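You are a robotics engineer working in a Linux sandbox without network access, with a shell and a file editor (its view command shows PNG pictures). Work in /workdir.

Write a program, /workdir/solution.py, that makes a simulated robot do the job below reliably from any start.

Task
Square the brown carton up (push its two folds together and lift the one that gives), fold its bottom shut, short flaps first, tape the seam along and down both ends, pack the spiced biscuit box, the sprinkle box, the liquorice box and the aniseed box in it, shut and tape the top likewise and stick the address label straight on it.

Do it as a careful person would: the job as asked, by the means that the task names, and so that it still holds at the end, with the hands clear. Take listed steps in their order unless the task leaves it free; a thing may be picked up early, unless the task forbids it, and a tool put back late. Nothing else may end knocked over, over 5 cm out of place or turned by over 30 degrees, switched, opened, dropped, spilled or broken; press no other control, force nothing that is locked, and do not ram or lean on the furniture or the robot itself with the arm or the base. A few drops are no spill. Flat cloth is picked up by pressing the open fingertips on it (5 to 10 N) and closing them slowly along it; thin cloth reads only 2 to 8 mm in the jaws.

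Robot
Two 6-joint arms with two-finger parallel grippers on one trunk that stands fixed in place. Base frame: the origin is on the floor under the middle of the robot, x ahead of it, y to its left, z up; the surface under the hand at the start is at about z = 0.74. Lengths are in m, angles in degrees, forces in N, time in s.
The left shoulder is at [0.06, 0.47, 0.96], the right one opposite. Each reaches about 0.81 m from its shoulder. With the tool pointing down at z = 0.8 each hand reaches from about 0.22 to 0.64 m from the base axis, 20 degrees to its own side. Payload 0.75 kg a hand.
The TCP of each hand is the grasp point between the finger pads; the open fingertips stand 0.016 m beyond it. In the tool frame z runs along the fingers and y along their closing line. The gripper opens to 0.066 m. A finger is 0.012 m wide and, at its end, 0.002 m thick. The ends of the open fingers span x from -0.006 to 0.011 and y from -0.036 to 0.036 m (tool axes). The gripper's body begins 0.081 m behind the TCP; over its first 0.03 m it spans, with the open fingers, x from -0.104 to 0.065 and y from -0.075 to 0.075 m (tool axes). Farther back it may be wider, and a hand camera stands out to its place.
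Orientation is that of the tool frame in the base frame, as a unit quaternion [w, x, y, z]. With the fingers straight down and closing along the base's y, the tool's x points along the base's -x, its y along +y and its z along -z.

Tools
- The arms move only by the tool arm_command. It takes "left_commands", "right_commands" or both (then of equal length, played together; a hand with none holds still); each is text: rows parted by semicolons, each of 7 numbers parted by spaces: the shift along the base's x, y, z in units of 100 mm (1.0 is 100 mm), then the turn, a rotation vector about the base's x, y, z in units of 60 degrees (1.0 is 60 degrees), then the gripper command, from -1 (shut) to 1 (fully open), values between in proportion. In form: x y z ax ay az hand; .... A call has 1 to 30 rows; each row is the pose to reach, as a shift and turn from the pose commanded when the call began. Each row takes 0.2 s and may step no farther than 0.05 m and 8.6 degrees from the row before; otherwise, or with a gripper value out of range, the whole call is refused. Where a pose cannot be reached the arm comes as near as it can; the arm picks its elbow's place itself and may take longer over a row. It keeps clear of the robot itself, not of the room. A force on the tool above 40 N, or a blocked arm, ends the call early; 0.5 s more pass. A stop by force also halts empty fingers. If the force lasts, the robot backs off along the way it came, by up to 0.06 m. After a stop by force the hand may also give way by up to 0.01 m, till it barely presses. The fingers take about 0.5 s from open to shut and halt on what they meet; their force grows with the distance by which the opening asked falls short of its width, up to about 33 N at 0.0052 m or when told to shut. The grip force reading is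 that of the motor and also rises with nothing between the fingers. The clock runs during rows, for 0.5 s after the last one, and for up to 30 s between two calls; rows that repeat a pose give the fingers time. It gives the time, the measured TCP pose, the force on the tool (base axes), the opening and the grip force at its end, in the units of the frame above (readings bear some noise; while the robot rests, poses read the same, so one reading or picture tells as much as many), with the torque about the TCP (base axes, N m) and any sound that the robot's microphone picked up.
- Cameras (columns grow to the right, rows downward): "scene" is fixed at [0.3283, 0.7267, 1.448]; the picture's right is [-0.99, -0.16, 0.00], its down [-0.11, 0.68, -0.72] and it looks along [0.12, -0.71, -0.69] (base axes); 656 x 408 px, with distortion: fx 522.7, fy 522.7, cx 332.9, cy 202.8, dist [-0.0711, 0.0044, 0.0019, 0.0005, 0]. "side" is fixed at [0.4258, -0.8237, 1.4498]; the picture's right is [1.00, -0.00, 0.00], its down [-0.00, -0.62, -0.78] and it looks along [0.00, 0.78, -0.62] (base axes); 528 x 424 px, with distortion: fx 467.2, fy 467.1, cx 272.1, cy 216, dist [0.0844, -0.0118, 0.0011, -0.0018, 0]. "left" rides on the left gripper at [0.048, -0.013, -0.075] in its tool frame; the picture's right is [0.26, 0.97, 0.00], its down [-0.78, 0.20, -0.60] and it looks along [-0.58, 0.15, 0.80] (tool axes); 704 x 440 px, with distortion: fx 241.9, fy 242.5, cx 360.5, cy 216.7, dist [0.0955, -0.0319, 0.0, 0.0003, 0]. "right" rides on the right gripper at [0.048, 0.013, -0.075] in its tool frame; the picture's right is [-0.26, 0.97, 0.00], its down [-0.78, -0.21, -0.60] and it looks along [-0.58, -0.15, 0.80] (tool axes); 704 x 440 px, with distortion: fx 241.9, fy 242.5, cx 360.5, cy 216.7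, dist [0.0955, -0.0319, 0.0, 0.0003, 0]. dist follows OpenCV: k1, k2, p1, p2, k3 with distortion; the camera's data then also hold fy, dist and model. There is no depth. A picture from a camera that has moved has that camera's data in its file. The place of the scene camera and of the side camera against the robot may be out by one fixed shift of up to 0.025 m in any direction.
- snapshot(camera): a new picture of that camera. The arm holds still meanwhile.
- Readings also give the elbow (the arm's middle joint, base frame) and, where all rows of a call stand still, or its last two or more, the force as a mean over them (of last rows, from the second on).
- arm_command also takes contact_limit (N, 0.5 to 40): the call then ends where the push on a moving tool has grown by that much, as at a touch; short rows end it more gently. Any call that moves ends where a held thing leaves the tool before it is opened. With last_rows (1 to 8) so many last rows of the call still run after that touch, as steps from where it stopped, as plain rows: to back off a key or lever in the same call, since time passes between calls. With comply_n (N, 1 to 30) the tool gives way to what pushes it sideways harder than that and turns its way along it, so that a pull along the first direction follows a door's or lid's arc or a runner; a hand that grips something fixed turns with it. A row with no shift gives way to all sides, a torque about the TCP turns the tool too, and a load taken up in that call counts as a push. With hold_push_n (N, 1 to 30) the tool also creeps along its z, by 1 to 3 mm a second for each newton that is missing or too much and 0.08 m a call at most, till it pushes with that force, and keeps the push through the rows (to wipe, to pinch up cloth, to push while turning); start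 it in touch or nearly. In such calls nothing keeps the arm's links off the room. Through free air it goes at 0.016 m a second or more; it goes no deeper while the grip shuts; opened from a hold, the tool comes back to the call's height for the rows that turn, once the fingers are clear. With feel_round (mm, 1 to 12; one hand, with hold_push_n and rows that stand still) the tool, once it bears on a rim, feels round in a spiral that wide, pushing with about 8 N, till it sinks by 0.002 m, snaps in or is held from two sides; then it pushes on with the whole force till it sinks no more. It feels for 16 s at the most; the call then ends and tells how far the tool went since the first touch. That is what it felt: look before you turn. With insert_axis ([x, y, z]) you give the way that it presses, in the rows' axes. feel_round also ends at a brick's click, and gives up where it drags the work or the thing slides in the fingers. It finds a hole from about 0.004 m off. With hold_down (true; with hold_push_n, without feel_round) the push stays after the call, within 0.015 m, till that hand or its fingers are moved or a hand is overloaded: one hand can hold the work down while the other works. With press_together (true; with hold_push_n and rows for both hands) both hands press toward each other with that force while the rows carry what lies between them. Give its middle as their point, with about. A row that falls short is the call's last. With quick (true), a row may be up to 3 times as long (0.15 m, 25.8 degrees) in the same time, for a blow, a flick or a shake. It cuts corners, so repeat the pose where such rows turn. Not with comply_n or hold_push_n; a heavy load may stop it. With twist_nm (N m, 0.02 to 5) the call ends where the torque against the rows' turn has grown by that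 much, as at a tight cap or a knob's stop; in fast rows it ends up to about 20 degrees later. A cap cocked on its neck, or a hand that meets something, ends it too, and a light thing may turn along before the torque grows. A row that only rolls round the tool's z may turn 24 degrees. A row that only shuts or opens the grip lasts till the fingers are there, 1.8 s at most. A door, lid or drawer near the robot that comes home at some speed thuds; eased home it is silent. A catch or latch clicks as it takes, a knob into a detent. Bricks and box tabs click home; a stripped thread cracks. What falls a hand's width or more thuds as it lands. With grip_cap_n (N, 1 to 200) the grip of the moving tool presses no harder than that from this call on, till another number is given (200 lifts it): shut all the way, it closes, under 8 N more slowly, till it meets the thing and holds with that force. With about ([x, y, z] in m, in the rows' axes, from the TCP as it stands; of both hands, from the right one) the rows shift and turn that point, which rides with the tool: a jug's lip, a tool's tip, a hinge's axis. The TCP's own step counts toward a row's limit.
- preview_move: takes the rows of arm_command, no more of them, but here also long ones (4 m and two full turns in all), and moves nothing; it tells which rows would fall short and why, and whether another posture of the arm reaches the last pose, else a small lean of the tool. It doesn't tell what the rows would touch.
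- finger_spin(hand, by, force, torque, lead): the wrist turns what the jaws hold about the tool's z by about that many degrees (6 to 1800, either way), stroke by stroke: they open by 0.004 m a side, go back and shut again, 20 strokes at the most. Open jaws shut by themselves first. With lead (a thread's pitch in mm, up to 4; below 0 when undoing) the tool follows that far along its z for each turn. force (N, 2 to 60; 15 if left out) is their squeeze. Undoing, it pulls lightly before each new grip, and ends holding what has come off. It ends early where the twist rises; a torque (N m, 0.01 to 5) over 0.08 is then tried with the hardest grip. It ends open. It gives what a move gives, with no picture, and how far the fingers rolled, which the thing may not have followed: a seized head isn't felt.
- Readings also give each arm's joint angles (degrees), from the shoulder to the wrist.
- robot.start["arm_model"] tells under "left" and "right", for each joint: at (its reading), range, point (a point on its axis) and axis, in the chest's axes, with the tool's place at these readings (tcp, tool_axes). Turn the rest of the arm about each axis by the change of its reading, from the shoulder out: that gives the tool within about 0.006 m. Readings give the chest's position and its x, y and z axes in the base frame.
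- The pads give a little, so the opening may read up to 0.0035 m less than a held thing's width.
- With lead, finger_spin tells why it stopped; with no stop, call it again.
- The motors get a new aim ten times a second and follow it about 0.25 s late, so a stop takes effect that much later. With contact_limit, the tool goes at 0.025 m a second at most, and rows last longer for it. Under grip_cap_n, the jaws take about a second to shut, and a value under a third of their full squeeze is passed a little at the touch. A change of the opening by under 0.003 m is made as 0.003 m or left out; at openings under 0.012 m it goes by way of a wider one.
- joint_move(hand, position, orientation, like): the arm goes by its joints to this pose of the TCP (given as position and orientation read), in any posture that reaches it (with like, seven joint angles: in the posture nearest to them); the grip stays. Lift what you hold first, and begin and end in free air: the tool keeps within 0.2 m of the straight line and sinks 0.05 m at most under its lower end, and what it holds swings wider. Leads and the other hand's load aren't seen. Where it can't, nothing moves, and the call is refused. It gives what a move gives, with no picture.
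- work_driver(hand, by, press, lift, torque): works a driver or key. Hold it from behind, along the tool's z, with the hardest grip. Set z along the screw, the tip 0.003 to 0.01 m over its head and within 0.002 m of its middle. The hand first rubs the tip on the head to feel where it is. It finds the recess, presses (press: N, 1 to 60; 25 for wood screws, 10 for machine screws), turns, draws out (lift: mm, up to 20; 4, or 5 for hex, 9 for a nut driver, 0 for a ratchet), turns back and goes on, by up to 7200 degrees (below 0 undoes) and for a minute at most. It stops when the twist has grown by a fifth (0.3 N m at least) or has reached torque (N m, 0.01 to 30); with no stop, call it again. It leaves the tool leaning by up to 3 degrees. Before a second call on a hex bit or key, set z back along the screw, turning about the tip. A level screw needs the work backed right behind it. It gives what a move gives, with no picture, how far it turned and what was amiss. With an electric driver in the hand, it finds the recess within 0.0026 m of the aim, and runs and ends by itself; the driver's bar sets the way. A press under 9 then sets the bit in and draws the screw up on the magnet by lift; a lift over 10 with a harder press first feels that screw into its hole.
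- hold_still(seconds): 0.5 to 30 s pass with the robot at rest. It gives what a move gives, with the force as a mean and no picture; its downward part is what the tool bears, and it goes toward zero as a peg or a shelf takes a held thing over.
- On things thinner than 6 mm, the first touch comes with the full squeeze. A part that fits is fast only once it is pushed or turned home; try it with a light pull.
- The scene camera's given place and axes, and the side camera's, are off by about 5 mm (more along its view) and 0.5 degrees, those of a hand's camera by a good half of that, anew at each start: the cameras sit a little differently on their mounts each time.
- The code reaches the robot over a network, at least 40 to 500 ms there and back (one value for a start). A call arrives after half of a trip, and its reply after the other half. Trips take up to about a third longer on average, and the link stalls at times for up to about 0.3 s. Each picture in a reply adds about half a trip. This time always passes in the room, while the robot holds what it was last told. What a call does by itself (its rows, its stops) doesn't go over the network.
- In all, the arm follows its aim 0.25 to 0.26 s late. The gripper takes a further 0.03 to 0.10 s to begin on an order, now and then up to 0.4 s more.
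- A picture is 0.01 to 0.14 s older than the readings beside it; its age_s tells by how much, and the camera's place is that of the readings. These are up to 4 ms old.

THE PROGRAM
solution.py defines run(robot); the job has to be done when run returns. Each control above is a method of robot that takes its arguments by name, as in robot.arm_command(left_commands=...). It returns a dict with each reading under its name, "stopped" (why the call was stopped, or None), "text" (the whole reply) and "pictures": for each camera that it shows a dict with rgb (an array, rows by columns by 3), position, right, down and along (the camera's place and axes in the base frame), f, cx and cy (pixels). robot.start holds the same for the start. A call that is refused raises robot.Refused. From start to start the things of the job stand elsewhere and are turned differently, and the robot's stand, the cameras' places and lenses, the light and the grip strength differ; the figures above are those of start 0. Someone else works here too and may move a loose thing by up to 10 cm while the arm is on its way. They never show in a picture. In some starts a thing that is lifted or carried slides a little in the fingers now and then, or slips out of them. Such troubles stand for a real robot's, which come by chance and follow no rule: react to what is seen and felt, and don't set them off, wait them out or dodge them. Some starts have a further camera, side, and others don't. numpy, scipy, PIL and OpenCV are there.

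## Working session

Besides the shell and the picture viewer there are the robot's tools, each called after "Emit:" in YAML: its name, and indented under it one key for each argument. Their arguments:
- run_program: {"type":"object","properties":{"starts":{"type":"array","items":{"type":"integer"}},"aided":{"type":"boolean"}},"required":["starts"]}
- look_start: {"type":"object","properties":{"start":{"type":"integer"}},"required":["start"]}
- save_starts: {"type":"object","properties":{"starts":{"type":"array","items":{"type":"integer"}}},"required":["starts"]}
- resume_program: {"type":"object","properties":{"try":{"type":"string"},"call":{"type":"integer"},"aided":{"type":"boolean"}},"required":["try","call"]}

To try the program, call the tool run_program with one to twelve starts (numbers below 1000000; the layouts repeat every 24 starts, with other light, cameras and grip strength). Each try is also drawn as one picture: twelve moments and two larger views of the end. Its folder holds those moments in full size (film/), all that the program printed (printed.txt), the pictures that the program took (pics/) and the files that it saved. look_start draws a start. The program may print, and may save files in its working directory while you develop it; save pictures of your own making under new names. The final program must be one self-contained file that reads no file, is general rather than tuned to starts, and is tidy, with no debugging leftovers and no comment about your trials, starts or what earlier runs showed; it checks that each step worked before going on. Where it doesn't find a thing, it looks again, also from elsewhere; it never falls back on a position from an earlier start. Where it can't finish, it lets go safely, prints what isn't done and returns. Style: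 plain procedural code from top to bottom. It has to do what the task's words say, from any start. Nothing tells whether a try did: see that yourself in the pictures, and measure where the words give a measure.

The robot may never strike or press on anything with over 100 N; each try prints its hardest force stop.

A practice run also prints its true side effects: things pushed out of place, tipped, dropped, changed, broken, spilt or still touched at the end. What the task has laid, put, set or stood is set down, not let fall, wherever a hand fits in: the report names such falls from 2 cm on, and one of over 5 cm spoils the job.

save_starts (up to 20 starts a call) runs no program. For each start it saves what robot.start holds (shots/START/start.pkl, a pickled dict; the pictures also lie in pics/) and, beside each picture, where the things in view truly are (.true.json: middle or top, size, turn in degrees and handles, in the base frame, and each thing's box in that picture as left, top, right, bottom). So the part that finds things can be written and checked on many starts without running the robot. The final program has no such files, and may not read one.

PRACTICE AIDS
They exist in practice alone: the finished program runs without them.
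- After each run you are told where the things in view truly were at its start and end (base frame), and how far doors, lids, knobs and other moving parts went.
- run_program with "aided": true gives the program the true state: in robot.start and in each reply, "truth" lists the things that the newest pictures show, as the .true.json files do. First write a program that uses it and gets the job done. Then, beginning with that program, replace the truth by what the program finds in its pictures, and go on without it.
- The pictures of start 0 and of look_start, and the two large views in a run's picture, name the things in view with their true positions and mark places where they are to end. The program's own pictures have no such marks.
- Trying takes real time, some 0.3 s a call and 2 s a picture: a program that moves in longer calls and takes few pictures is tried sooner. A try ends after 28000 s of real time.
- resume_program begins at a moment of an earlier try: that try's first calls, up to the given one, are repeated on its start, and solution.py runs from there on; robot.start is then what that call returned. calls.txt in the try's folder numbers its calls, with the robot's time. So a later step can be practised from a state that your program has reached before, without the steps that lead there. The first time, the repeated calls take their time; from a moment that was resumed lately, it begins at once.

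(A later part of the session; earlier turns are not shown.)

```bash
cd /workdir && for s in 1044 1048; do echo "#### $s"; awk '/== 8 /{f=1} /== 9 /{f=0} f && !/^[0-9]+ +\. /' runs/153_start$s/log.txt | cut -c1-220 | head -50; done
```

```text
#### 1044
272 == 8 tape the bottom t=592
277   bare [0. 0. 0. 0.] | C[250 -131 876] y-63 t90 w89 L88 R88 F53 B53 F[ 1 -1  2][0 0 2]
278   caged left 1.0 | C[251 -132 876] y-63 t90 w89 L88 R88 F52 B53 F[-4  6  0][-4 -5  0]
279   shoved | C[330 -161 876] y-42 t90 w89 L88 R88 F52 B53 F[ 3 -1 -2][-6 -2  0]
285   watch q0.93 tall [382 -102] y48 a-3 [53 54 77 85] ERR -7 -1 y0.9 | C[330 -161 876] y-42 t90 w89 L88 R88 F52 B53 F[-6  2 -3][-7  0 -3]
290   search tape gun 0.92 | C[330 -161 876] y-42 t90 w89 L88 R88 F52 B53 F[-4  2 -1][4 1 1]
295   gun 0.67 11 | C[330 -161 876] y-42 t90 w89 L88 R88 F52 B53 F[-3  2 -1][-1  0  1]
300   grasp 21.7 | C[330 -161 876] y-42 t90 w89 L88 R88 F52 B53 F[-2  1  0][2 1 3]
307   gun 0.65 12 | C[330 -161 876] y-42 t90 w89 L88 R88 F52 B53 F[0 1 0][0 1 3]
311   grasp 21.8 | C[330 -161 876] y-42 t90 w89 L88 R88 F52 B53 F[0 0 0][-3 -1  1]
315   held 0.80 | C[330 -161 876] y-42 t90 w89 L88 R88 F52 B53 F[ 0 -1  2][-8 -2 -8]
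319   bare [0. 0. 0. 0.] | C[330 -161 876] y-42 t90 w89 L88 R88 F52 B53 F[ 0 -1  2][-8 -2 -8]
325   astride | C[330 -161 876] y-42 t90 w89 L89 R89 F66 B71 F[ 0 -2  6][-4 -2 -5]
334   pressed | C[330 -159 876] y-43 t90 w88 L90 R90 F90 B90 F[-3  4 18][-2 -1 -5]
405   watch q0.92 tall [382 -92] y50 a-3 [54 52 74 80] ERR -7 -1 y1.0 | C[332 -152 876] y-40 t90 w89 L88 R88 F51 B53 F[-2  1 -2][-6  1 -4]
408   cover 0.00 30 5 | C[332 -152 876] y-40 t90 w89 L88 R88 F51 B53 F[ 3 -1  0][-9 -1 -4]
413   watch q0.92 tall [382 -91] y50 a-3 [54 53 75 82] ERR -7 -1 y0.8 | C[332 -152 876] y-40 t90 w89 L88 R88 F51 B53 F[-7  2 -3][7 0 2]
418   search tape gun 0.95 | C[332 -152 876] y-40 t90 w89 L88 R88 F51 B53 F[-5  2 -1][5 1 2]
423   gun 0.86 6 | C[332 -152 876] y-40 t90 w89 L88 R88 F51 B53 F[-4  1 -1][1 0 3]
427   grasp 22.0 | C[332 -152 876] y-40 t90 w89 L88 R88 F51 B53 F[-2  1 -1][-4 -1  3]
431   held 0.81 | C[332 -152 876] y-40 t90 w89 L88 R88 F51 B53 F[0 0 2][-7 -1 -7]
435   bare [0. 0. 0. 0.] | C[332 -152 876] y-40 t90 w89 L88 R88 F51 B53 F[0 0 2][-7 -1 -7]
441   astride | C[332 -151 876] y-40 t90 w89 L89 R89 F68 B72 F[ 2 -4  5][-4  0 -5]
449   pressed | C[331 -150 876] y-41 t90 w88 L90 R90 F90 B90 F[-3  0 18][-2  0 -4]
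478 Trouble: the tape gun does not bear on the carton
494   watch q0.91 tall [351 -64] y52 a-3 [55 52 76 76] ERR -8 -2 y1.0 | C[304 -126 876] y-38 t90 w89 L88 R88 F53 B53 F[-7  2 -2][-6  1 -2]
497   cover 0.00 30 0 | C[304 -126 876] y-38 t90 w89 L88 R88 F53 B53 F[ 5 -2  2][-7 -2 -2]
502   watch q0.90 tall [352 -64] y52 a-3 [55 53 75 70] ERR -7 -2 y0.6 | C[304 -126 876] y-38 t90 w89 L88 R88 F53 B53 F[-5  2 -2][7 1 1]
507   bare [0. 0. 0. 0.] | C[304 -126 876] y-38 t90 w89 L88 R88 F53 B53 F[ 0 -1  2][-1  1  2]
508   caged left 1.0 | C[304 -131 876] y-38 t90 w89 L88 R88 F53 B53 F[-4  5  1][-4 -3  0]
509   shoved | C[332 -163 876] y-42 t90 w89 L88 R88 F53 B53 F[-6  6  0][2 0 0]
515   watch q0.91 tall [384 -104] y49 a-2 [53 52 74 64] ERR -6 -1 y1.2 | C[332 -163 876] y-42 t90 w89 L88 R88 F53 B53 F[-6  2 -3][-6  1 -2]
518   cover 0.00 30 5 | C[332 -163 876] y-42 t90 w89 L88 R88 F53 B53 F[ 4 -2  1][-8 -1 -3]
523   watch q0.91 tall [384 -104] y49 a-3 [53 52 74 68] ERR -6 -1 y1.3 | C[332 -163 876] y-42 t90 w89 L88 R88 F53 B53 F[-5  2 -2][4 0 1]
528   search tape gun 0.92 | C[332 -163 876] y-42 t90 w89 L88 R88 F53 B53 F[-3  1 -1][5 1 2]
533   gun 0.86 5 | C[332 -163 876] y-42 t90 w89 L88 R88 F53 B53 F[-2  1 -1][0 0 2]
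536   grasp 21.8 | C[332 -163 876] y-42 t90 w89 L88 R88 F53 B53 F[-1  0  1][-3  0  1]
540   held 0.81 | C[332 -163 876] y-42 t90 w89 L88 R88 F53 B53 F[ 0 -1  2][-7 -2 -6]
544   bare [0. 0. 0. 0.] | C[332 -163 876] y-42 t90 w89 L88 R88 F53 B53 F[ 0 -1  2][-7 -2 -6]
550   astride | C[333 -163 876] y-42 t90 w89 L89 R89 F66 B70 F[ 1 -1  6][-3 -1 -6]
560   pressed | C[333 -163 876] y-42 t90 w88 L90 R90 F90 B90 F[-4  3 24][-2 -1 -5]
588 Trouble: the tape gun does not bear on the carton
604   watch q0.92 tall [357 -72] y51 a-3 [55 53 75 70] ERR -7 -1 y1.6 | C[308 -134 876] y-40 t90 w89 L88 R88 F53 B53 F[-7  3 -3][-6  1 -3]
607   cover 0.00 30 0 | C[308 -134 876] y-40 t90 w89 L88 R88 F53 B53 F[ 5 -3  2][-7 -1 -3]
612   watch q0.92 tall [358 -73] y50 a-3 [54 52 75 70] ERR -7 -2 y1.1 | C[308 -134 876] y-40 t90 w89 L88 R88 F53 B53 F[-6  2 -1][5 0 2]
617   bare [0. 0. 0. 0.] | C[308 -134 876] y-40 t90 w89 L88 R88 F53 B53 F[2 0 2][2 0 2]
618   caged left 1.0 | C[308 -137 876] y-40 t90 w89 L88 R88 F53 B53 F[-3  6  1][-5 -2  0]
619   shoved | C[332 -164 876] y-41 t90 w89 L88 R88 F53 B53 F[-4  4  1][-4 -3 -1]
625   watch q0.90 tall [385 -104] y48 a-2 [53 54 75 65] ERR -6 -0 y1.0 | C[332 -164 876] y-42 t90 w89 L88 R88 F53 B53 F[-6  2 -2][-6  0 -4]
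628   cover 0.00 30 0 | C[332 -164 876] y-42 t90 w89 L88 R88 F53 B53 F[ 4 -3  1][-9  0 -3]
#### 1048
173 == 8 tape the bottom t=314
178   bare [0. 0. 0. 0.] | C[243 -70 876] y-56 t90 w88 L89 R89 F52 B53 F[ 0 -2  2][0 1 3]
179   caged left 1.0 | C[245 -68 876] y-55 t90 w88 L89 R89 F52 B53 F[-3  5  2][-4 -7  0]
180   shoved | C[348 -105 877] y-31 t90 w88 L89 R89 F52 B53 F[-4  5 -1][-5 -4 -1]
186   watch q0.90 tall [393 -29] y59 a-3 [52 53 74 44] ERR -5 1 y-0.2 | C[348 -105 876] y-31 t90 w88 L89 R89 F52 B53 F[-6  1 -3][5 2 1]
191   search tape gun 0.98 | C[348 -105 876] y-31 t90 w88 L89 R89 F52 B53 F[-4  1 -1][4 3 1]
196   gun 0.95 1 | C[348 -105 876] y-31 t90 w88 L89 R89 F52 B53 F[-3  1  0][1 0 2]
199   grasp 21.8 | C[348 -105 876] y-31 t90 w88~ L89 R89 F52 B53 F[-2  1  0][-4 -1  2]
201 Trouble: a place is out of reach
216   watch q0.91 tall [393 -30] y59 a-3 [53 53 52 41] ERR -5 -0 y-0.0 | C[348 -105 876] y-31 t90 w88 L89 R89 F52 B53 F[-4  1 -1][-6 -1 -3]
221   search tape gun 0.99 | C[348 -105 876] y-31 t90 w88 L89 R89 F52 B53 F[-3  0 -1][4 3 1]
226   gun 0.98 2 | C[348 -105 876] y-31 t90 w88 L89 R89 F52 B53 F[-2  1  0][0 1 1]
229   grasp 21.8 | C[348 -105 876] y-31 t90 w88~ L89 R89 F52 B53 F[-2  0  0][-3 -1  2]
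231 Trouble: a place is out of reach
246   watch q0.89 tall [393 -29] y59 a-3 [52 53 52 41] ERR -5 1 y-0.1 | C[348 -105 876] y-31 t90 w88 L89 R89 F52 B53 F[-6  1 -3][-4  1 -2]
251   search tape gun 0.99 | C[348 -105 876] y-31 t90 w88 L89 R89 F52 B53 F[-5  1 -2][4 4 1]
256   gun 0.98 1 | C[348 -105 876] y-31 t90 w88~ L89 R89 F52 B53 F[-4  1 -1][1 0 2]
259   grasp 21.8 | C[348 -105 876] y-31 t90 w88~ L89 R89 F52 B53 F[-2  0 -1][-3 -1  2]
261 Trouble: a place is out of reach
276   watch q0.89 tall [393 -29] y59 a-3 [53 53 54 40] ERR -5 0 y-0.1 | C[348 -105 876] y-31 t90 w88 L89 R89 F52 B53 F[-5  1 -2][-7 -1 -3]
281   search tape gun 0.99 | C[348 -105 876] y-31 t90 w88 L89 R89 F52 B53 F[-5  1 -2][4 3 2]
286   gun 0.98 1 | C[348 -105 876] y-31 t90 w88~ L89 R89 F52 B53 F[-2  1 -1][1 1 2]
291   grasp 21.8 | C[348 -105 876] y-31 t90 w88~ L89 R89 F52 B53 F[-3  0 -1][1 1 2]
293 Trouble: a place is out of reach
308   watch q0.89 tall [393 -29] y59 a-3 [53 53 54 41] ERR -6 1 y-0.2 | C[348 -105 876] y-31 t90 w88 L89 R89 F52 B53 F[-5  1 -2][-6  0 -3]
313   search tape gun 0.99 | C[348 -105 876] y-31 t90 w88 L89 R89 F52 B53 F[-4  1 -2][4 2 1]
318   gun 0.92 1 | C[348 -105 876] y-31 t90 w88~ L89 R89 F52 B53 F[-3  1  0][2 0 2]
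321   grasp 21.8 | C[348 -105 876] y-31 t90 w88~ L89 R89 F52 B53 F[-2  1 -1][-3 -1  2]
323 Trouble: a place is out of reach
338   watch q0.90 tall [393 -29] y59 a-3 [53 53 52 41] ERR -5 0 y-0.0 | C[348 -105 876] y-31 t90 w88 L89 R89 F52 B53 F[-6  1 -2][-5  0 -2]
343   search tape gun 0.99 | C[348 -105 876] y-31 t90 w88 L89 R89 F52 B53 F[-4  1 -2][4 2 2]
348   gun 0.97 1 | C[348 -105 876] y-31 t90 w88~ L89 R89 F52 B53 F[-3  1  0][0 0 2]
351   grasp 21.8 | C[348 -105 876] y-31 t90 w88~ L89 R89 F52 B53 F[-3  1 -1][-4 -2  3]
353 Trouble: a place is out of reach
368   watch q0.88 tall [393 -29] y59 a-3 [53 53 54 41] ERR -5 1 y-0.2 | C[348 -105 876] y-31 t90 w88 L89 R89 F52 B53 F[-5  1 -1][-6 -1 -2]
373   search tape gun 0.99 | C[348 -105 876] y-31 t90 w88 L89 R89 F52 B53 F[-4  1 -2][5 3 1]
378   gun 0.95 1 | C[348 -105 876] y-31 t90 w88~ L89 R89 F52 B53 F[-3  0  0][1 0 2]
381   grasp 21.8 | C[348 -105 876] y-31 t90 w88~ L89 R89 F52 B53 F[-2  0  0][-4 -1  2]
383 Trouble: a place is out of reach
398   watch q0.89 tall [393 -29] y59 a-3 [53 53 53 41] ERR -5 0 y0.0 | C[348 -105 876] y-31 t90 w88 L89 R89 F52 B53 F[-5  2 -2][-6 -1 -3]
403   search tape gun 0.99 | C[348 -105 876] y-31 t90 w88 L89 R89 F52 B53 F[-3  0 -2][6 4 3]
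408   gun 0.94 2 | C[348 -105 876] y-31 t90 w88~ L89 R89 F52 B53 F[-4  1 -2][-1  0  0]
412   grasp 22.1 | C[348 -105 876] y-31 t90 w88~ L89 R89 F52 B53 F[-2  1  0][-1 -1  3]
414 Trouble: a place is out of reach
429   watch q0.89 tall [393 -29] y59 a-3 [53 53 54 40] ERR -5 1 y-0.2 | C[348 -105 876] y-31 t90 w88 L89 R89 F52 B53 F[-6  1 -3][-7  0 -3]
434   search tape gun 0.99 | C[348 -105 876] y-31 t90 w88 L89 R89 F52 B53 F[-5  1 -2][4 4 1]
439   gun 0.97 1 | C[348 -105 876] y-31 t90 w88~ L89 R89 F52 B53 F[-4  1  0][1 0 2]
443   grasp 21.8 | C[348 -105 876] y-31 t90 w88~ L89 R89 F52 B53 F[-2  0  0][-2 -2  4]
445 Trouble: a place is out of reach
460   watch q0.89 tall [393 -29] y59 a-3 [53 53 54 41] ERR -5 1 y-0.1 | C[348 -105 876] y-31 t90 w88 L89 R89 F52 B53 F[-6  1 -3][-7  0 -2]
```

```bash
cd /workdir && cat src/mot.py
```

```text
# Moving the arms

HANDS = ('left', 'right')
OPEN, SHUT = 0.066, 0.0
STICKING = np.array([0.24, 0.42, 0.38, 0.15, 0.11, 0.28])
SAG = np.array([0.0, 2.2, 1.5, 2.5, 1.65, 0.0])
S = {}


def call(name, **args):
    """One call to the robot; its readings are kept."""
    reply = getattr(S['robot'], name)(**args)
    if 'left_position' in reply:
        S['read'] = reply
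    return reply


def read_pose(h):
    return pose(S['read'][h + '_position'], from_quat(S['read'][h + '_orientation']))


def read_joints(h):
    return np.delete(np.array(S['read'][h + '_joint angles']), 2)


def correction(h, q, offset):
    """From where the motors say a hand is to where it is. An offset holds six joint angles and the base's shift."""
    return shifted(fk(h, q + offset[:6]), offset[6:] / 1000) @ inv(fk(h, q))


def tool(h):
    return correction(h, read_joints(h), S['offset'][h]) @ read_pose(h)


def force(h):
    return np.array(S['read'][h + '_ft_force'])


def opening(h):
    return S['read'][h + '_grip_width']


def levers(h, q):
    """How far the TCP rises per radian of each joint."""
    z = fk(h, q)[2, 3]
    return np.array([fk(h, q + d)[2, 3] - z for d in np.eye(6) * 0.1]) / np.radians(0.1)


def postures(h, T):
    return ik(h, shifted(T, -S['offset'][h][6:] / 1000))


def reached(h, q):
    return shifted(fk(h, q), S['offset'][h][6:] / 1000)


def nearest_joints(h, T, near):
    """The joint angles for a pose that lie nearest to given ones, or None. A straight wrist keeps the roll that it has."""
    q = min(postures(h, T), key=lambda q: np.abs(q - near).sum(), default=None)
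    if q is not None and abs(q[4]) < 1:
        roll = near[3] - q[3]
        q[3:] = near[3], q[4] * np.cos(np.radians(roll)), (q[5] - roll + 180) % 360 - 180
    return q


def aim_here(h):
    S['aim'][h], S['q'][h] = tool(h), read_joints(h) + S['offset'][h][:6]


def holding_pose(h):
    """The commanded pose under which a free arm rests where it is."""
    return fk(h, read_joints(h) + SAG * levers(h, read_joints(h)))


def begin(robot):
    S.clear()
    S.update(robot=robot, read=robot.start, aim={}, sent={}, grip={}, q={}, lead={}, offset={}, mount={}, carried={})
    for h in HANDS:
        S['offset'][h], S['grip'][h], S['lead'][h] = np.zeros(9), OPEN, np.zeros(6)
        S['sent'][h] = holding_pose(h)
        aim_here(h)
    S['mount'] = {camera: np.zeros(6) for camera in robot.start['pictures']}


def with_allowance(h, T):
    """The pose to command so that the soft, sticky joints come to rest at T."""
    q = nearest_joints(h, within_reach(h, T, 0.601), S['q'][h])
    if q is None:
        return inv(correction(h, S['q'][h] - S['offset'][h][:6], S['offset'][h])) @ T
    S['lead'][h] = np.clip(S['lead'][h] + 2 * (q - S['q'][h]), -STICKING, STICKING)
    S['q'][h] = q
    return fk(h, q - S['offset'][h][:6] + S['lead'][h] + SAG * levers(h, q))


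def play(rows, **options):
    """Sends rows of (pose, opening) per hand. False if the motion was cut short."""
    count = len(next(iter(rows.values())))
    for first in range(0, count, 30):
        texts, sent = {}, {}
        for h, own in rows.items():
            A = B = S['sent'][h]
            lines = []
            for T, w in own[first:first + 30]:
                T = with_allowance(h, T)
                size = max(np.linalg.norm((T - B)[:3, 3]) / 0.0495, np.linalg.norm(rotvec(T[:3, :3] @ B[:3, :3].T)) / 8.5)
                B = between(B, T, 1 / max(size, 1.0))
                row = (*(10 * (B - A)[:3, 3]), *(rotvec(B[:3, :3] @ A[:3, :3].T) / 60), np.clip(w / 0.033 - 1, -1, 1))
                lines.append(' '.join('%.4f' % v for v in row))
            texts[h + '_commands'], sent[h] = ';'.join(lines), B
        reply = call('arm_command', **texts, **options)
        cut = bool(reply['stopped']) or 'out of reach' in reply['text'] and max(apart(T, read_pose(h)) for h, T in sent.items()) > 0.035
        for h, own in rows.items():
            S['aim'][h], S['grip'][h] = own[first:first + 30][-1]
            S['sent'][h] = sent[h]
            q = nearest_joints(h, S['aim'][h], read_joints(h))
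            S['q'][h] = S['q'][h] if q is None else q
            if cut:
                S['sent'][h] = read_pose(h) if reply['stopped'] else holding_pose(h)
                aim_here(h)
        if cut:
            return False
    return True


def go(*stations, step=0.04, turn=7.5, rest=0, may_stop=False, **options):
    """Moves through stations: dicts of hand -> pose and hand_grip -> opening. False if it was stopped and may be."""
    used = [h for h in HANDS if any(h in s or h + '_grip' in s for s in stations)]
    now = {h: (S['aim'][h], S['grip'][h]) for h in used}
    rows = {h: [] for h in used}
    for s in stations:
        goal = {h: (s.get(h, now[h][0]), s.get(h + '_grip', now[h][1])) for h in used}
        n = s.get('rows', 1)
        for h in used:
            A, B = now[h][0], goal[h][0]
            n = max(n, np.linalg.norm(B[:3, 3] - A[:3, 3]) / s.get('step', step),
                    np.linalg.norm(rotvec(B[:3, :3] @ A[:3, :3].T)) / s.get('turn', turn))
        n = int(np.ceil(n - 1e-6))
        for h in used:
            rows[h] += [(between(now[h][0], goal[h][0], k / n), goal[h][1]) for k in range(1, n + 1)]
        now = goal
    for h in used:
        rows[h] += [now[h]] * rest
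    done = play(rows, **options)
    if not done and not may_stop:
        raise RuntimeError('a move was cut short: %s' % (S['read']['stopped'] or 'out of reach'))
    return done


def leeway(h, q, poses):
    """The least room to the joints' ends and to a straight wrist while an arm follows poses from the angles q."""
    least, A = 30.0, reached(h, q)
    for B in poses:
        for s in (0.25, 0.5, 0.75, 1):
            q, before = nearest_joints(h, between(A, B, s), q), q
            if q is None or np.abs(q - before).max() > 60:
                return -1.0
            least = min(least, (q - JOINT_LO).min(), (JOINT_HI - q).min(), abs(q[4]))
        A = B
    return least


def posture(h, T, ahead=()):
    """The best joint angles for a pose from which further poses are to follow, or None. A wrist that needs no flip is preferred."""
    return max(postures(h, T), key=lambda q: min(leeway(h, q, [T, *ahead]), 12) + 1.5 * np.sign(q[4]), default=None)


def within_reach(h, T, reach=0.582):
    """The pose, drawn toward the shoulder as far as is needed."""
    wrist = T[:3, 3] - T[:3, 2] * HAND - SHOULDER[h] - S['offset'][h][6:] / 1000
    spare = np.sqrt(max(reach ** 2 - wrist[2] ** 2, 0.01)) / np.linalg.norm(wrist[:2])
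    return shifted(T, min(spare - 1, 0) * wrist * [1, 1, 0])


def raised(h, T, height):
    return within_reach(h, shifted(T, max(height - T[2, 3], 0) * UP)) if T[2, 3] < height else T


def lifted(h, q, height):
    """Joint angles with the shoulder raised until the hand is at least at a height."""
    for _ in range(2):
        q = q - np.eye(6)[1] * np.clip(np.degrees((reached(h, q)[2, 3] - height) / min(levers(h, q)[1], -0.1)), 0, 30)
    return q


def swing(ends, height):
    """Stations along which arms go from one set of joint angles to another."""
    n = 1
    for h, (a, b) in ends.items():
        way = [fk(h, lifted(h, a + (b - a) * s, height)) for s in np.linspace(0, 1, 9)]
        n = max(n, np.abs(b - a).max() / 12)
        for A, B in zip(way, way[1:]):
            n = max(n, 8 * np.linalg.norm((B - A)[:3, 3]) / 0.04, 8 * np.linalg.norm(rotvec(B[:3, :3] @ A[:3, :3].T)) / 7.5)
    return [{'step': 0.05, 'turn': 8.5, **{h: reached(h, lifted(h, a + (b - a) * s, height)) for h, (a, b) in ends.items()}}
            for s in np.linspace(0, 1, int(np.ceil(n)) + 1)[1:]]


def above(h, q, height):
    """The joint angles after a hand has risen to a height: straight up, or by the shoulder where the wrist would balk."""
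    up = raised(h, reached(h, q), height)
    if leeway(h, q, [up]) > np.clip(leeway(h, q, [reached(h, q)]) - 1, 0, 10):
        return nearest_joints(h, up, q)
    return np.clip(lifted(h, q, height), JOINT_LO + 2, JOINT_HI - 2)


def route(joints, height):
    """Stations that lift hands to a height and swing them there to over given joint angles."""
    up, ends, flips = {}, {}, []
    for h, q in joints.items():
        a, b = above(h, S['q'][h], height), above(h, q, height)
        up[h], ends[h] = reached(h, a), (a, b)
        if a[4] * b[4] < 0:
            before, after = a + (b - a) * a[4] / (a[4] - b[4]) + np.outer([14, -14], np.eye(6)[4]) * np.sign(a[4])
            flips += swing({h: (a, before)}, height) + swing({h: (before, after)}, height)
            ends[h] = after, b
    return [up, *flips, *swing(ends, height)]


def crowding(h, stations):
    """By how much an arm and its load come nearer to the larger things on their way than is safe, or than they are at its ends."""
    poses = [S['aim'][h]] + [s[h] for s in stations if h in s]
    load = S['carried'][h]['points'] if h in S['carried'] else np.zeros((0, 3))
    clouds = [np.vstack([arm_points(h, T), at(T, load)]) for A, B in zip(poses, poses[1:]) for T in (A, between(A, B, 0.5), B)]
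    gaps = [[distance_to(solid, points).min() for points in clouds] for solid in obstacles()]
    return sum(max(min(0.025, d[0] - 0.005, d[-1] - 0.005) - min(d), 0) for d in gaps)


def travel(goals, height, ahead=None, **last):
    """Takes hands to their goals by way of a height, or of a greater one where that is needed to keep clear."""
    joints = {h: posture(h, T, (ahead or {}).get(h, ())) for h, T in goals.items()}
    if any(q is None for q in joints.values()):
        raise RuntimeError('a place is out of reach')
    routes = []
    for extra in (0, 0.05, 0.1, 0.16, 0.22):
        stations = route(joints, height + extra) + [dict(goals, step=0.025, **last)]
        crowded = sum(crowding(h, stations) for h in goals)
        routes.append((crowded + 0.02 * extra, extra, stations))
        if not crowded:
            break
    go(*min(routes)[2], rest=1)


def untwist(h):
    """Rolls a straight wrist back and bends it a little, by its joints, since rows can only bend it the way that it is rolled."""
    q = read_joints(h)
    if abs(q[4]) < 7:
        q[3:] = 0, 12, np.clip((q[3] + q[5] + 180) % 360 - 180, -170, 170)
        q = lifted(h, q, tool(h)[2, 3] + 0.005)
        S['sent'][h] = T = fk(h, q)
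        x, y, z, w = Rot.from_matrix(T[:3, :3]).as_quat()
        call('joint_move', hand=h, position=T[:3, 3].tolist(), orientation=[w, x, y, z], like=np.insert(q, 2, 0).tolist())
        aim_here(h)


def backed(T, distance):
    return shifted(T, -distance * T[:3, 2])


def grasp(h, T, width):
    """Goes on to a pose with open fingers and shuts them there."""
    go({h + '_grip': 0.05, 'rows': 2}, {h: T}, step=0.015, rest=1)
    settle({h: T})
    go({h + '_grip': SHUT, 'rows': 4})
    dprint('grasp %.1f' % (opening(h) * 1000))
    check_grip(h, width)


def holds(h, width):
    return max(width - 0.005, 0.0005) < opening(h) < width + 0.005


def check_grip(h, width):
    if not holds(h, width):
        raise RuntimeError('the %s hand does not hold what it should' % h)


def release(h, distance=0.05, gap=0.04):
    go({h + '_grip': gap, 'rows': 3}, {h: backed(S['aim'][h], distance)}, step=0.02)


def settle(goals, tolerance=0.0015, tries=2):
    """Makes up for the sag and friction of the joints, in free air."""
    for _ in range(tries):
        if max(np.linalg.norm((T - tool(h))[:3, 3]) for h, T in goals.items()) < tolerance:
            return
        for h in goals:
            shift, turn = (tool(h) - S['aim'][h])[:3, 3], tool(h)[:3, :3] @ S['aim'][h][:3, :3].T
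            if np.linalg.norm(shift) > 0.008 or np.linalg.norm(rotvec(turn)) > 2.5:
                S['sent'][h] = pose(S['sent'][h][:3, 3] + shift, turn @ S['sent'][h][:3, :3])
                aim_here(h)
        go(steer(goals, gain=0.9, limit=0.05), rest=1)


def press_down(h, T, newtons):
    """Sinks a hand toward a pose under the surface until it pushes with a force."""
    for _ in range(10):
        if force(h)[2] > newtons and tool(h)[2, 3] < T[2, 3] + 0.014:
            return
        go(steer({h: T}, limit=0.006), rest=1)


def camera_pose(view, offset, mount):
    T = view['read'] @ small_pose(mount)
    return T if offset is None else correction(view['camera'], view['q'], offset) @ T


def look(camera):
    view = make_view(call('snapshot', camera=camera)['pictures'][camera])
    view.update(camera=camera, read=view['T'])
    if camera in HANDS:
        view.update(q=read_joints(camera), opening=opening(camera), tool=read_pose(camera))
    view['T'] = camera_pose(view, S['offset'].get(camera), S['mount'][camera])
    return view


def look_round():
    return [look(camera) for camera in S['mount']]


def steer(goals, free=None, gain=0.7, limit=0.004):
    """One step that moves each hand's aim by what it is off its goal; a free direction is left as it is."""
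    station = {}
    for h, T in goals.items():
        miss = T[:3, 3] - tool(h)[:3, 3]
        if free is not None:
            miss -= free * (miss @ free)
        turn = np.clip(rotvec(T[:3, :3] @ tool(h)[:3, :3].T) * gain, -700 * limit, 700 * limit)
        A = S['aim'][h]
        station[h] = pose(A[:3, 3] + np.clip(gain * miss, -limit, limit), cv2.Rodrigues(np.radians(turn))[0] @ A[:3, :3])
    return station
```

```bash
cd /workdir && cat src/watch.py src/start.py src/flap.py src/stand.py
```

```text
# Keeping track of the carton

TALL, SQUAT = TABLE + RIM + FLAP, TABLE + TOP
STRAIGHT, FOLDED = [0, 0, 0, 0], [90, 90, 90, 90]
STATIONS = {'flat': (0.37, 0.05, 0), 'open': (0.35, -0.095, 0), 'fold': (0.35, -0.1, 16), 'tape top': (0.385, -0.1, 48),
            'label': (0.38, -0.06, 20), 'turn': (0.38, -0.02, 0), 'pack': (0.37, 0.03, 0), 'pack aside': (0.355, 0.08, 8)}


def station(name, level=TABLE):
    return level_pose(*S['stations'][name], level)


def carton_shape(level):
    """The carton's faces as a function of its numbers: lying if the level is the table's, else upright."""
    return lying_faces if level == TABLE else lambda p: standing_faces(p, level)


def expect(place, angle, upper, lower):
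    """Notes a state that the carton may be in at the next look."""
    S['maybe'].insert(0, (place[2, 3], np.array([*place[:2, 3], yaw_of(place), angle, *upper, *lower], float)))


def headroom():
    return max(0.9, *[carton_shape(level)(p)[..., 2].max() + 0.04 for level, p in S['maybe']])


def watch():
    """Looks at the carton from both sides. Gives its place, the angle of its walls and those of its upper flaps."""
    if S.get('watched') != S['read']['time']:
        S['views'] = []
        for ahead, rise in ((0.08, 0.1), (0.0, 0.2)):
            middle = carton_shape(S['maybe'][0][0])(S['maybe'][0][1]).mean((0, 1))
            travel({h: sighting(h, [middle[0] + ahead, middle[1] - 0.34 * m, max(headroom(), 0.96) + rise], middle, 20)
                    for h, m in MIRROR.items()}, headroom(), **{h + '_grip': OPEN for h in HANDS if h not in S['carried']})
            S['views'] += look_round()
            quality, state = carton_state(S['views'])
            if quality > 0.75:
                break
        if quality < 0.6:
            raise RuntimeError('the carton cannot be made out')
        S['maybe'], S['watched'] = [state], S['read']['time']
    level, p = S['maybe'][0]
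    return level_pose(*p[:3], level), p[3], p[4:8]


def carton_state(views):
    """The best fit of the states that the carton may be in, after its quality."""
    best = (0.0, None)
    for all_round in (False, True):
        for level, guess in S['maybe']:
            doubt = [0.02, 0.02, 10, 8, *[12] * 4, *[{TABLE: 12, TALL: 3, SQUAT: 0.1}[level]] * 4]
            p, quality = fit_carton(views, carton_shape(level), guess, doubt, all_round)
            if quality > best[0] + 0.02:
                best = quality, (level, p)
        if best[0] > 0.75:
            break
    return best


def check_place(what, faces):
    """Makes sure that no camera sees the bare table where a thing's faces are thought to be, unless a new look has confirmed them."""
    weights = np.array([np.outer([u, 1 - u], [v, 1 - v]).ravel()[[0, 1, 3, 2]] for u, v, _ in lattice((0, 1), (0, 1), (0, 0), 7)[::7]])
    points = (weights @ faces).reshape(-1, 1, 3) + 0.013 * np.vstack([np.eye(3), -np.eye(3)])
    bare = [(sample(table_colour(v) * v['clear'], project(v, points)) > 0.5).all(1).mean() for v in look_round()]
    dprint('bare %s' % np.round(bare, 3))
    doubted = S.pop('doubted', 0)
    if max(bare) > 0.04 and np.abs(faces - doubted).max() > 0.008:
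        S['doubted'] = faces
        raise RuntimeError('the %s is not where it was' % what)


def check_carton():
    level, p = S['maybe'][-1]
    check_place('carton', carton_shape(level)(p)[::3])


def overlook(spot):
    """The pose from which the nearer hand looks down on a spot."""
    h = 'left' if spot[1] > 0 else 'right'
    out = (spot[:3] - SHOULDER[h]) * [1, 1, 0]
    place = SHOULDER[h] + unit(out) * np.clip(np.linalg.norm(out) - 0.1, 0.3, 0.45)
    return h, sighting(h, [*place[:2], max(1.05, headroom() + 0.08)], spot, 20)


def search(what, find, near):
    """Looks for a thing from over where it was last seen, then from other places as well."""
    views, side = [], 1 if near[1] > 0 else -1
    for x, y in (near[:2], (0.55, 0.2 * side), (0.35, 0.4 * side), (0.5, -0.2 * side)):
        h, T = overlook(np.array([x, y, TABLE]))
        travel({h: T}, headroom(), **{h + '_grip': OPEN})
        views = [v for v in views if v['camera'] in HANDS] + look_round()
        *found, quality = find(views)
        dprint('search %s %.2f' % (what, quality))
        if quality > 0.68:
            return found
    raise RuntimeError('the %s is not to be seen' % what)


def withdraw():
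    """Lets go of what isn't carried and backs out along the fingers, puts back what is carried and takes the hands to rest."""
    for h in HANDS:
        if 'width' in S['carried'].get(h, ()) and not holds(h, S['carried'][h]['width']):
            del S['carried'][h]
        untwist(h)
        if h not in S['carried']:
            go({h: tool(h), h + '_grip': min(opening(h) + 0.015, OPEN), 'rows': 3}, may_stop=True, grip_cap_n=200)
            go({h: within_reach(h, backed(S['aim'][h], 0.04))}, step=0.015, may_stop=True)
    travel({h: REST[h] for h in HANDS if h not in S['carried']}, headroom())
    for put_back in [thing['put back'] for thing in S['carried'].values() if 'put back' in thing]:
        put_back()
    travel(REST, headroom())
    return True


# The first survey

def survey():
    """Calibrates arms and cameras on the flat carton and finds the other things."""
    travel(REST, 0.95)
    views = look_round()
    place = find_flat_carton(views)
    if place is None:
        travel(dict(overlook(np.array([0.45, y, TABLE])) for y in (0.1, -0.1)), 0.95)
        views += look_round()
        place = find_flat_carton(views)
    if place is None:
        raise RuntimeError('the flat carton is not to be seen')
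    middle = at(level_pose(*place), [0, -SHORT / 2, 0])
    for left, right in zip(*[survey_poses(h, middle, 7) for h in HANDS]):
        travel({'left': left, 'right': right}, 0.92)
        views += [look(h) for h in HANDS]
    C, S['offset'], S['mount'] = calibrate(views, place)
    for h in HANDS:
        aim_here(h)
    S['maybe'] = []
    expect(C, 2, STRAIGHT, STRAIGHT)
    travel(dict(overlook(np.array([0.5, y, TABLE])) for y in (0.3, -0.38)), 0.95)
    check_carton()
    views += look_round()
    for v in views:
        v['T'] = camera_pose(v, S['offset'].get(v['camera']), S['mount'][v['camera']])
    take_stock(views)
    return True


def take_stock(views):
    """Notes where the table and the things are, and shifts the stations clear of its edge, the gun and the feeder."""
    green = (np.max([from_above(v, table_colour(v), TABLE) for v in views], 0) > 0.5).astype(np.uint8)
    _, parts = cv2.connectedComponents(cv2.morphologyEx(green, cv2.MORPH_OPEN, np.ones((5, 5), np.uint8)))
    top = parts == np.bincount(parts[parts > 0]).argmax()
    S['table'] = cv2.convexHull(np.column_stack([MAP_X[top], MAP_Y[top]]).astype(np.float32))
    S['boxes'], S['packed'], S['held'] = {}, [], DROOPED
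    for name in BOXES:
        *found, quality = find_box(views, name)
        S['boxes'][name] = found if quality > 0.7 else search(name, lambda views: find_box(views, name), [0.45, 0.25])
    for what, find, near in (('tape gun', find_gun, [0.42, -0.42]), ('label', find_label, [0.64, -0.35])):
        found, quality = find(views)
        S[what] = found if quality > 0.68 else search(what, find, near)[0]
    S['gun home'] = S['tape gun']
    edge = min([x for x in MAP_X[0] if on_table([(x, -0.15), (x, 0.05)])] + [0.32])
    choose_stations(edge)


def on_table(points):
    return all(cv2.pointPolygonTest(S['table'], (float(p[0]), float(p[1])), False) > 0 for p in points)


def choose_stations(edge):
    """Shifts the places where the carton is worked on clear of the table's edge, the gun and the label feeder."""
    S['shift'] = np.array([max(edge - 0.25, 0), np.clip(at(S['tape gun'], HUB)[1] + 0.34, 0, 0.07), 0])
    S['stations'] = {name: np.add(place, S['shift']) for name, place in STATIONS.items()}
    for y in np.arange(S['shift'][1], 0.1, 0.01):
        S['stations']['tape top'] = np.add(STATIONS['tape top'], [S['shift'][0] + 0.12 * y, y, 150 * y])
        if y == S['shift'][1]:
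            S['stations']['tape bottom'] = S['stations']['tape top']
        gun = gun_at(station('tape top', SQUAT), 0, -PAST_END - 0.02, -LEG, STEEP) @ inv(S['held'])
        if distance_to(feeder(), at(gun, gun_points())).min() > 0.012:
            break


# Folding the flaps

RIM, FLAP, TOP = DEEP / 2, 0.0868, 0.0525
OUT = {h: np.array([0, -m, 0]) for h, m in MIRROR.items()}


def leaning(h, lean):
    """A hand leaning toward its own end of the carton, with its fingers closing across the carton."""
    a = np.radians(lean)
    return frame(-OUT[h] * np.sin(a) - UP * np.cos(a), x=OUT[h])


def on_short_flap(h, E, angle, across, r, lean, aside=0):
    """Shut fingertips on the outside of the short flap at a hand's own end of the carton E."""
    a, M = np.radians(angle), ry(np.radians(aside)) @ leaning(h, lean)
    p = [across, 0, RIM - CARD] + OUT[h] * (LONG / 2 - r * np.sin(a) + CARD * np.cos(a)) + UP * (r * np.cos(a) + CARD * np.sin(a))
    return E @ pose(p - M @ [np.interp(angle + lean, [85, 95], [-0.003, 0.008]), 0, 0.016], M)


def holding_near_flap(h, E, angle=0):
    hinge = E @ pose([-SHORT / 2 - CARD / 2, 0, RIM], ry(np.radians(angle)))
    return hinge @ pose(0.08 * OUT[h] + (FLAP - 0.014) * UP, leaning(h, 40))


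def on_long_flap(h, E, angle, side):
    """Shut fingertips on the outside of the near (side: -1) or far (1) long flap of the carton E."""
    a, M = np.radians(angle), leaning(h, 40)
    p = 0.06 * OUT[h] + [side * (SHORT / 2 - 0.07 * np.sin(a) + CARD * np.cos(a)), 0, RIM + 0.07 * np.cos(a) + CARD * np.sin(a)]
    return E @ pose(p - M @ [0.008, 0, 0.016], M)


def overbend_right_flap(E, angle):
    """While the left hand holds the near flap, the right one bends its short flap so far in that it stays down."""
    hold, high = holding_near_flap('left', E, angle), E[2, 3] + RIM + FLAP + 0.04
    deep = [on_short_flap('right', E, a, 0, np.interp(a, [90, 150], [0.068, 0.06]), np.interp(a, [60, 175], [25, -12]))
            for a in range(-25, 166, 10)]
    if E[2, 3] == TALL:
        # The open tube folds flat under a push anywhere but beside the held wall.
        first = [on_short_flap('right', E, a, -0.073, 0.068, 25, 20) for a in (*range(-25, 66, 10), 45, 25, 10)]
    else:
        # Long flaps that lean inward would catch the short ones.
        first = [on_long_flap('right', E, a, 1) for a in (55, 0, -22, 0)]
        first[0] = shifted(first[0], 0.06 * UP)
    travel({'left': backed(hold, 0.05), 'right': first[0]}, high, {'left': [hold], 'right': first + deep}, right_grip=SHUT)
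    check_carton()
    grasp('left', hold, CARD)
    if E[2, 3] == TALL:
        # Held upright, the near flap lets the short one pass and then braces it.
        go({'left': holding_near_flap('left', E, -0.5), 'turn': 4}, *[{'right': T} for T in first[:-3]], step=0.012)
        dprint('first')
        go(*[{'right': T} for T in first[-3:] + deep[4:-8]], step=0.012)
    else:
        go({'left': holding_near_flap('left', E, -10), 'right': shifted(first[0], -0.03 * UP)},
           *[{'right': T} for T in first[1:]], step=0.012)
        dprint('splayed')
        travel({'right': deep[0]}, high, {'right': deep})
        go(*[{'right': T} for T in deep[:-8]], step=0.012)
    dprint('R90')
    further = E[:3, :3] @ OUT['right'] * (0.024 if E[2, 3] == TALL else 0.012)
    go(*[{'right': T} for T in deep[-8:]], {'right': shifted(deep[-1], further)}, step=0.012, rest=8, contact_limit=28)
    dprint('Rmax')
    go(*[{'right': T} for T in deep[:-12:-1]], {'left': hold}, step=0.015)
    release('left')
    dprint('Rrest')


def fold_far_flap(E, high):
    """The left fingertips lay the far flap down while the right hand holds the near one. Gives their way."""
    angles = range(-45, 96, 10)
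    arc = [on_long_flap('left', E, a, 1) for a in angles]
    travel({'left': arc[0]}, high, {'left': arc})
    far = []
    for lead in (0.02, 0.032, 0.04):
        back = far[:3:-1]
        # The aim runs ahead since the arms give sideways. Drawing the wall along keeps its flap off the edge of a short one.
        far = [shifted(T, np.interp(a, [-5, 25, 65, 95], [0, -lead, -lead, 0.012 - lead]) * E[:3, 0]
                       + np.interp(a, [-5, 35, 75], [-0.005, 0.01, 0]) * E[:3, 1]) for T, a in zip(arc, angles)]
        go(*[{'left': T} for T in back + far[3:10]], step=0.01)
        go(*[{'left': T} for T in far[10:]], step=0.01, rest=1)
        dprint('far %s' % mm(at(inv(E), tool('left')[:3, 3]) - at(inv(E), arc[-1][:3, 3])))
        if np.linalg.norm((tool('left') - arc[-1])[:3, 3]) < 0.025:
            break
    return far


def fold_the_rest(E, angle):
    """The left hand holds its short flap down until the near long flap lies over it; then the far flap follows."""
    high = E[2, 3] + RIM + FLAP + 0.04
    aside = angle if angle > 15 else -3 if E[2, 3] == TALL else -10
    near = [holding_near_flap('right', E, a) for a in np.linspace(aside, 50, 6)]
    hold = holding_near_flap('right', E, angle)
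    short = [on_short_flap('left', E, a, 0.03, np.interp(a, [30, 90], [0.065, 0.05]), np.interp(a, [0, 80], [30, 45]))
             for a in range(-25, 106, 10)]
    travel({'left': short[0], 'right': backed(hold, 0.05)}, high, {'left': short, 'right': near}, left_grip=SHUT)
    check_carton()
    grasp('right', hold, CARD)
    expect(E, 0, [50, 50, 85, 85], STRAIGHT if E[2, 3] == TALL else FOLDED)
    go({'right': near[0], 'turn': 4}, *[{'left': T} for T in short], step=0.01, rest=1)
    dprint('L')
    for _ in range(4):
        if tool('left')[2, 3] > short[-2][2, 3] and force('left')[2] < 22:
            go(steer({'left': short[-1]}, limit=0.006), rest=1)
            dprint('L')
    go(*[{'right': T} for T in near], turn=4, rest=1)
    dprint('near')
    go({'left': backed(short[-1], 0.07)})
    far = fold_far_flap(E, high)
    go({'right': holding_near_flap('right', E, 20)}, turn=5)
    release('right', gap=0.03)
    last = [on_long_flap('right', E, a, -1) for a in range(5, 96, 10)]
    travel({'right': last[0]}, high, {'right': last}, right_grip=SHUT)
    go(*[{'right': T} for T in last], step=0.01, rest=2)
    go({'left': shifted(far[-1], -0.01 * UP)}, rest=1)
    dprint('both')
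    # Card that is held down for a while springs back less.
    call('hold_still', seconds=10)
    go(*[{'left': far[k - 1], 'right': last[k - 1]} for k in range(-1, -7, -1)], step=0.015)
    dprint('rest')


def fold_flaps():
    """Folds the upper flaps, the short ones first, until the long ones stay half shut over them."""
    E, shear, flaps = watch()
    if min(flaps[:2]) > 32 and sum(flaps[:2]) > 80:
        return True
    if not bring_to('fold' if E[2, 3] == TALL else 'pack', 0.045):
        return False
    if max(flaps[:2]) < 12:
        E = E @ pose(SHORT / 2 * (np.eye(3) - rz(np.radians(shear)))[:, 0])
        overbend_right_flap(E, max(flaps[0], -20))
        expect(E, 0, [flaps[0], flaps[1], flaps[2], 85], STRAIGHT if E[2, 3] == TALL else FOLDED)
        E, _, flaps = watch()
    fold_the_rest(E, np.clip(flaps[0], -20, 50))
    return False


# Standing the carton on end

def on_flap(T, bend):
    """The right hand on the upper long flap of the lying tube T, with that flap bent outward."""
    flap = T @ pose([-DEEP / 2, 0, SHORT / 2 + CARD / 2], ry(np.radians(bend)))
    return flap @ pose([0.016 - FLAP, 0, 0], frame(rz(np.radians(25))[:, 0], x=[0, -1, 0]))


def stand_up(T, E):
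    """Takes the lying tube T by a flap and rolls it on to its top flaps at E."""
    low = shifted(on_flap(T, 25), -0.012 * UP)
    edge = np.array([RIM + FLAP, 0, -SHORT / 2 - CARD])
    start, end = at(T, edge), at(E, [-SHORT / 2 - CARD, 0, -RIM - FLAP])
    way = []
    for a in range(10, 91, 10):
        s = min(a / 60, 1)
        R = between(T, E, s)[:3, :3] @ ry(np.radians(a))
        tube = pose(start + s * (end - start) + 0.015 * np.sin(np.pi * s) * UP - R @ edge, R)
        way.append(on_flap(tube, np.interp(a, [0, 60, 90], [25, 20, 0])))
    travel({'right': backed(low, 0.05)}, 1.02, {'right': [low] + way}, right_grip=OPEN)
    check_carton()
    go({'right': shifted(low, -0.012 * UP), 'step': 0.012}, {'rows': 1}, {'right': low, 'right_grip': 0.03},
       {'right': on_flap(T, 25), 'right_grip': SHUT, 'rows': 3}, rest=3)
    dprint('flap %.1f' % (opening('right') * 1000))
    check_grip('right', CARD)
    expect(E, 0, STRAIGHT, STRAIGHT)
    go(*[{'right': A} for A in way], step=0.02, turn=5, rest=1)
    release('right')


def stand_on_end():
    C, angle, _ = watch()
    if C[2, 3] == TALL:
        return True
    stand_up(C @ pose([0, -SHORT * np.cos(np.radians(angle)), SHORT * np.sin(np.radians(angle)) + CARD - SHORT / 2]), station('fold', TALL))
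    return False
```

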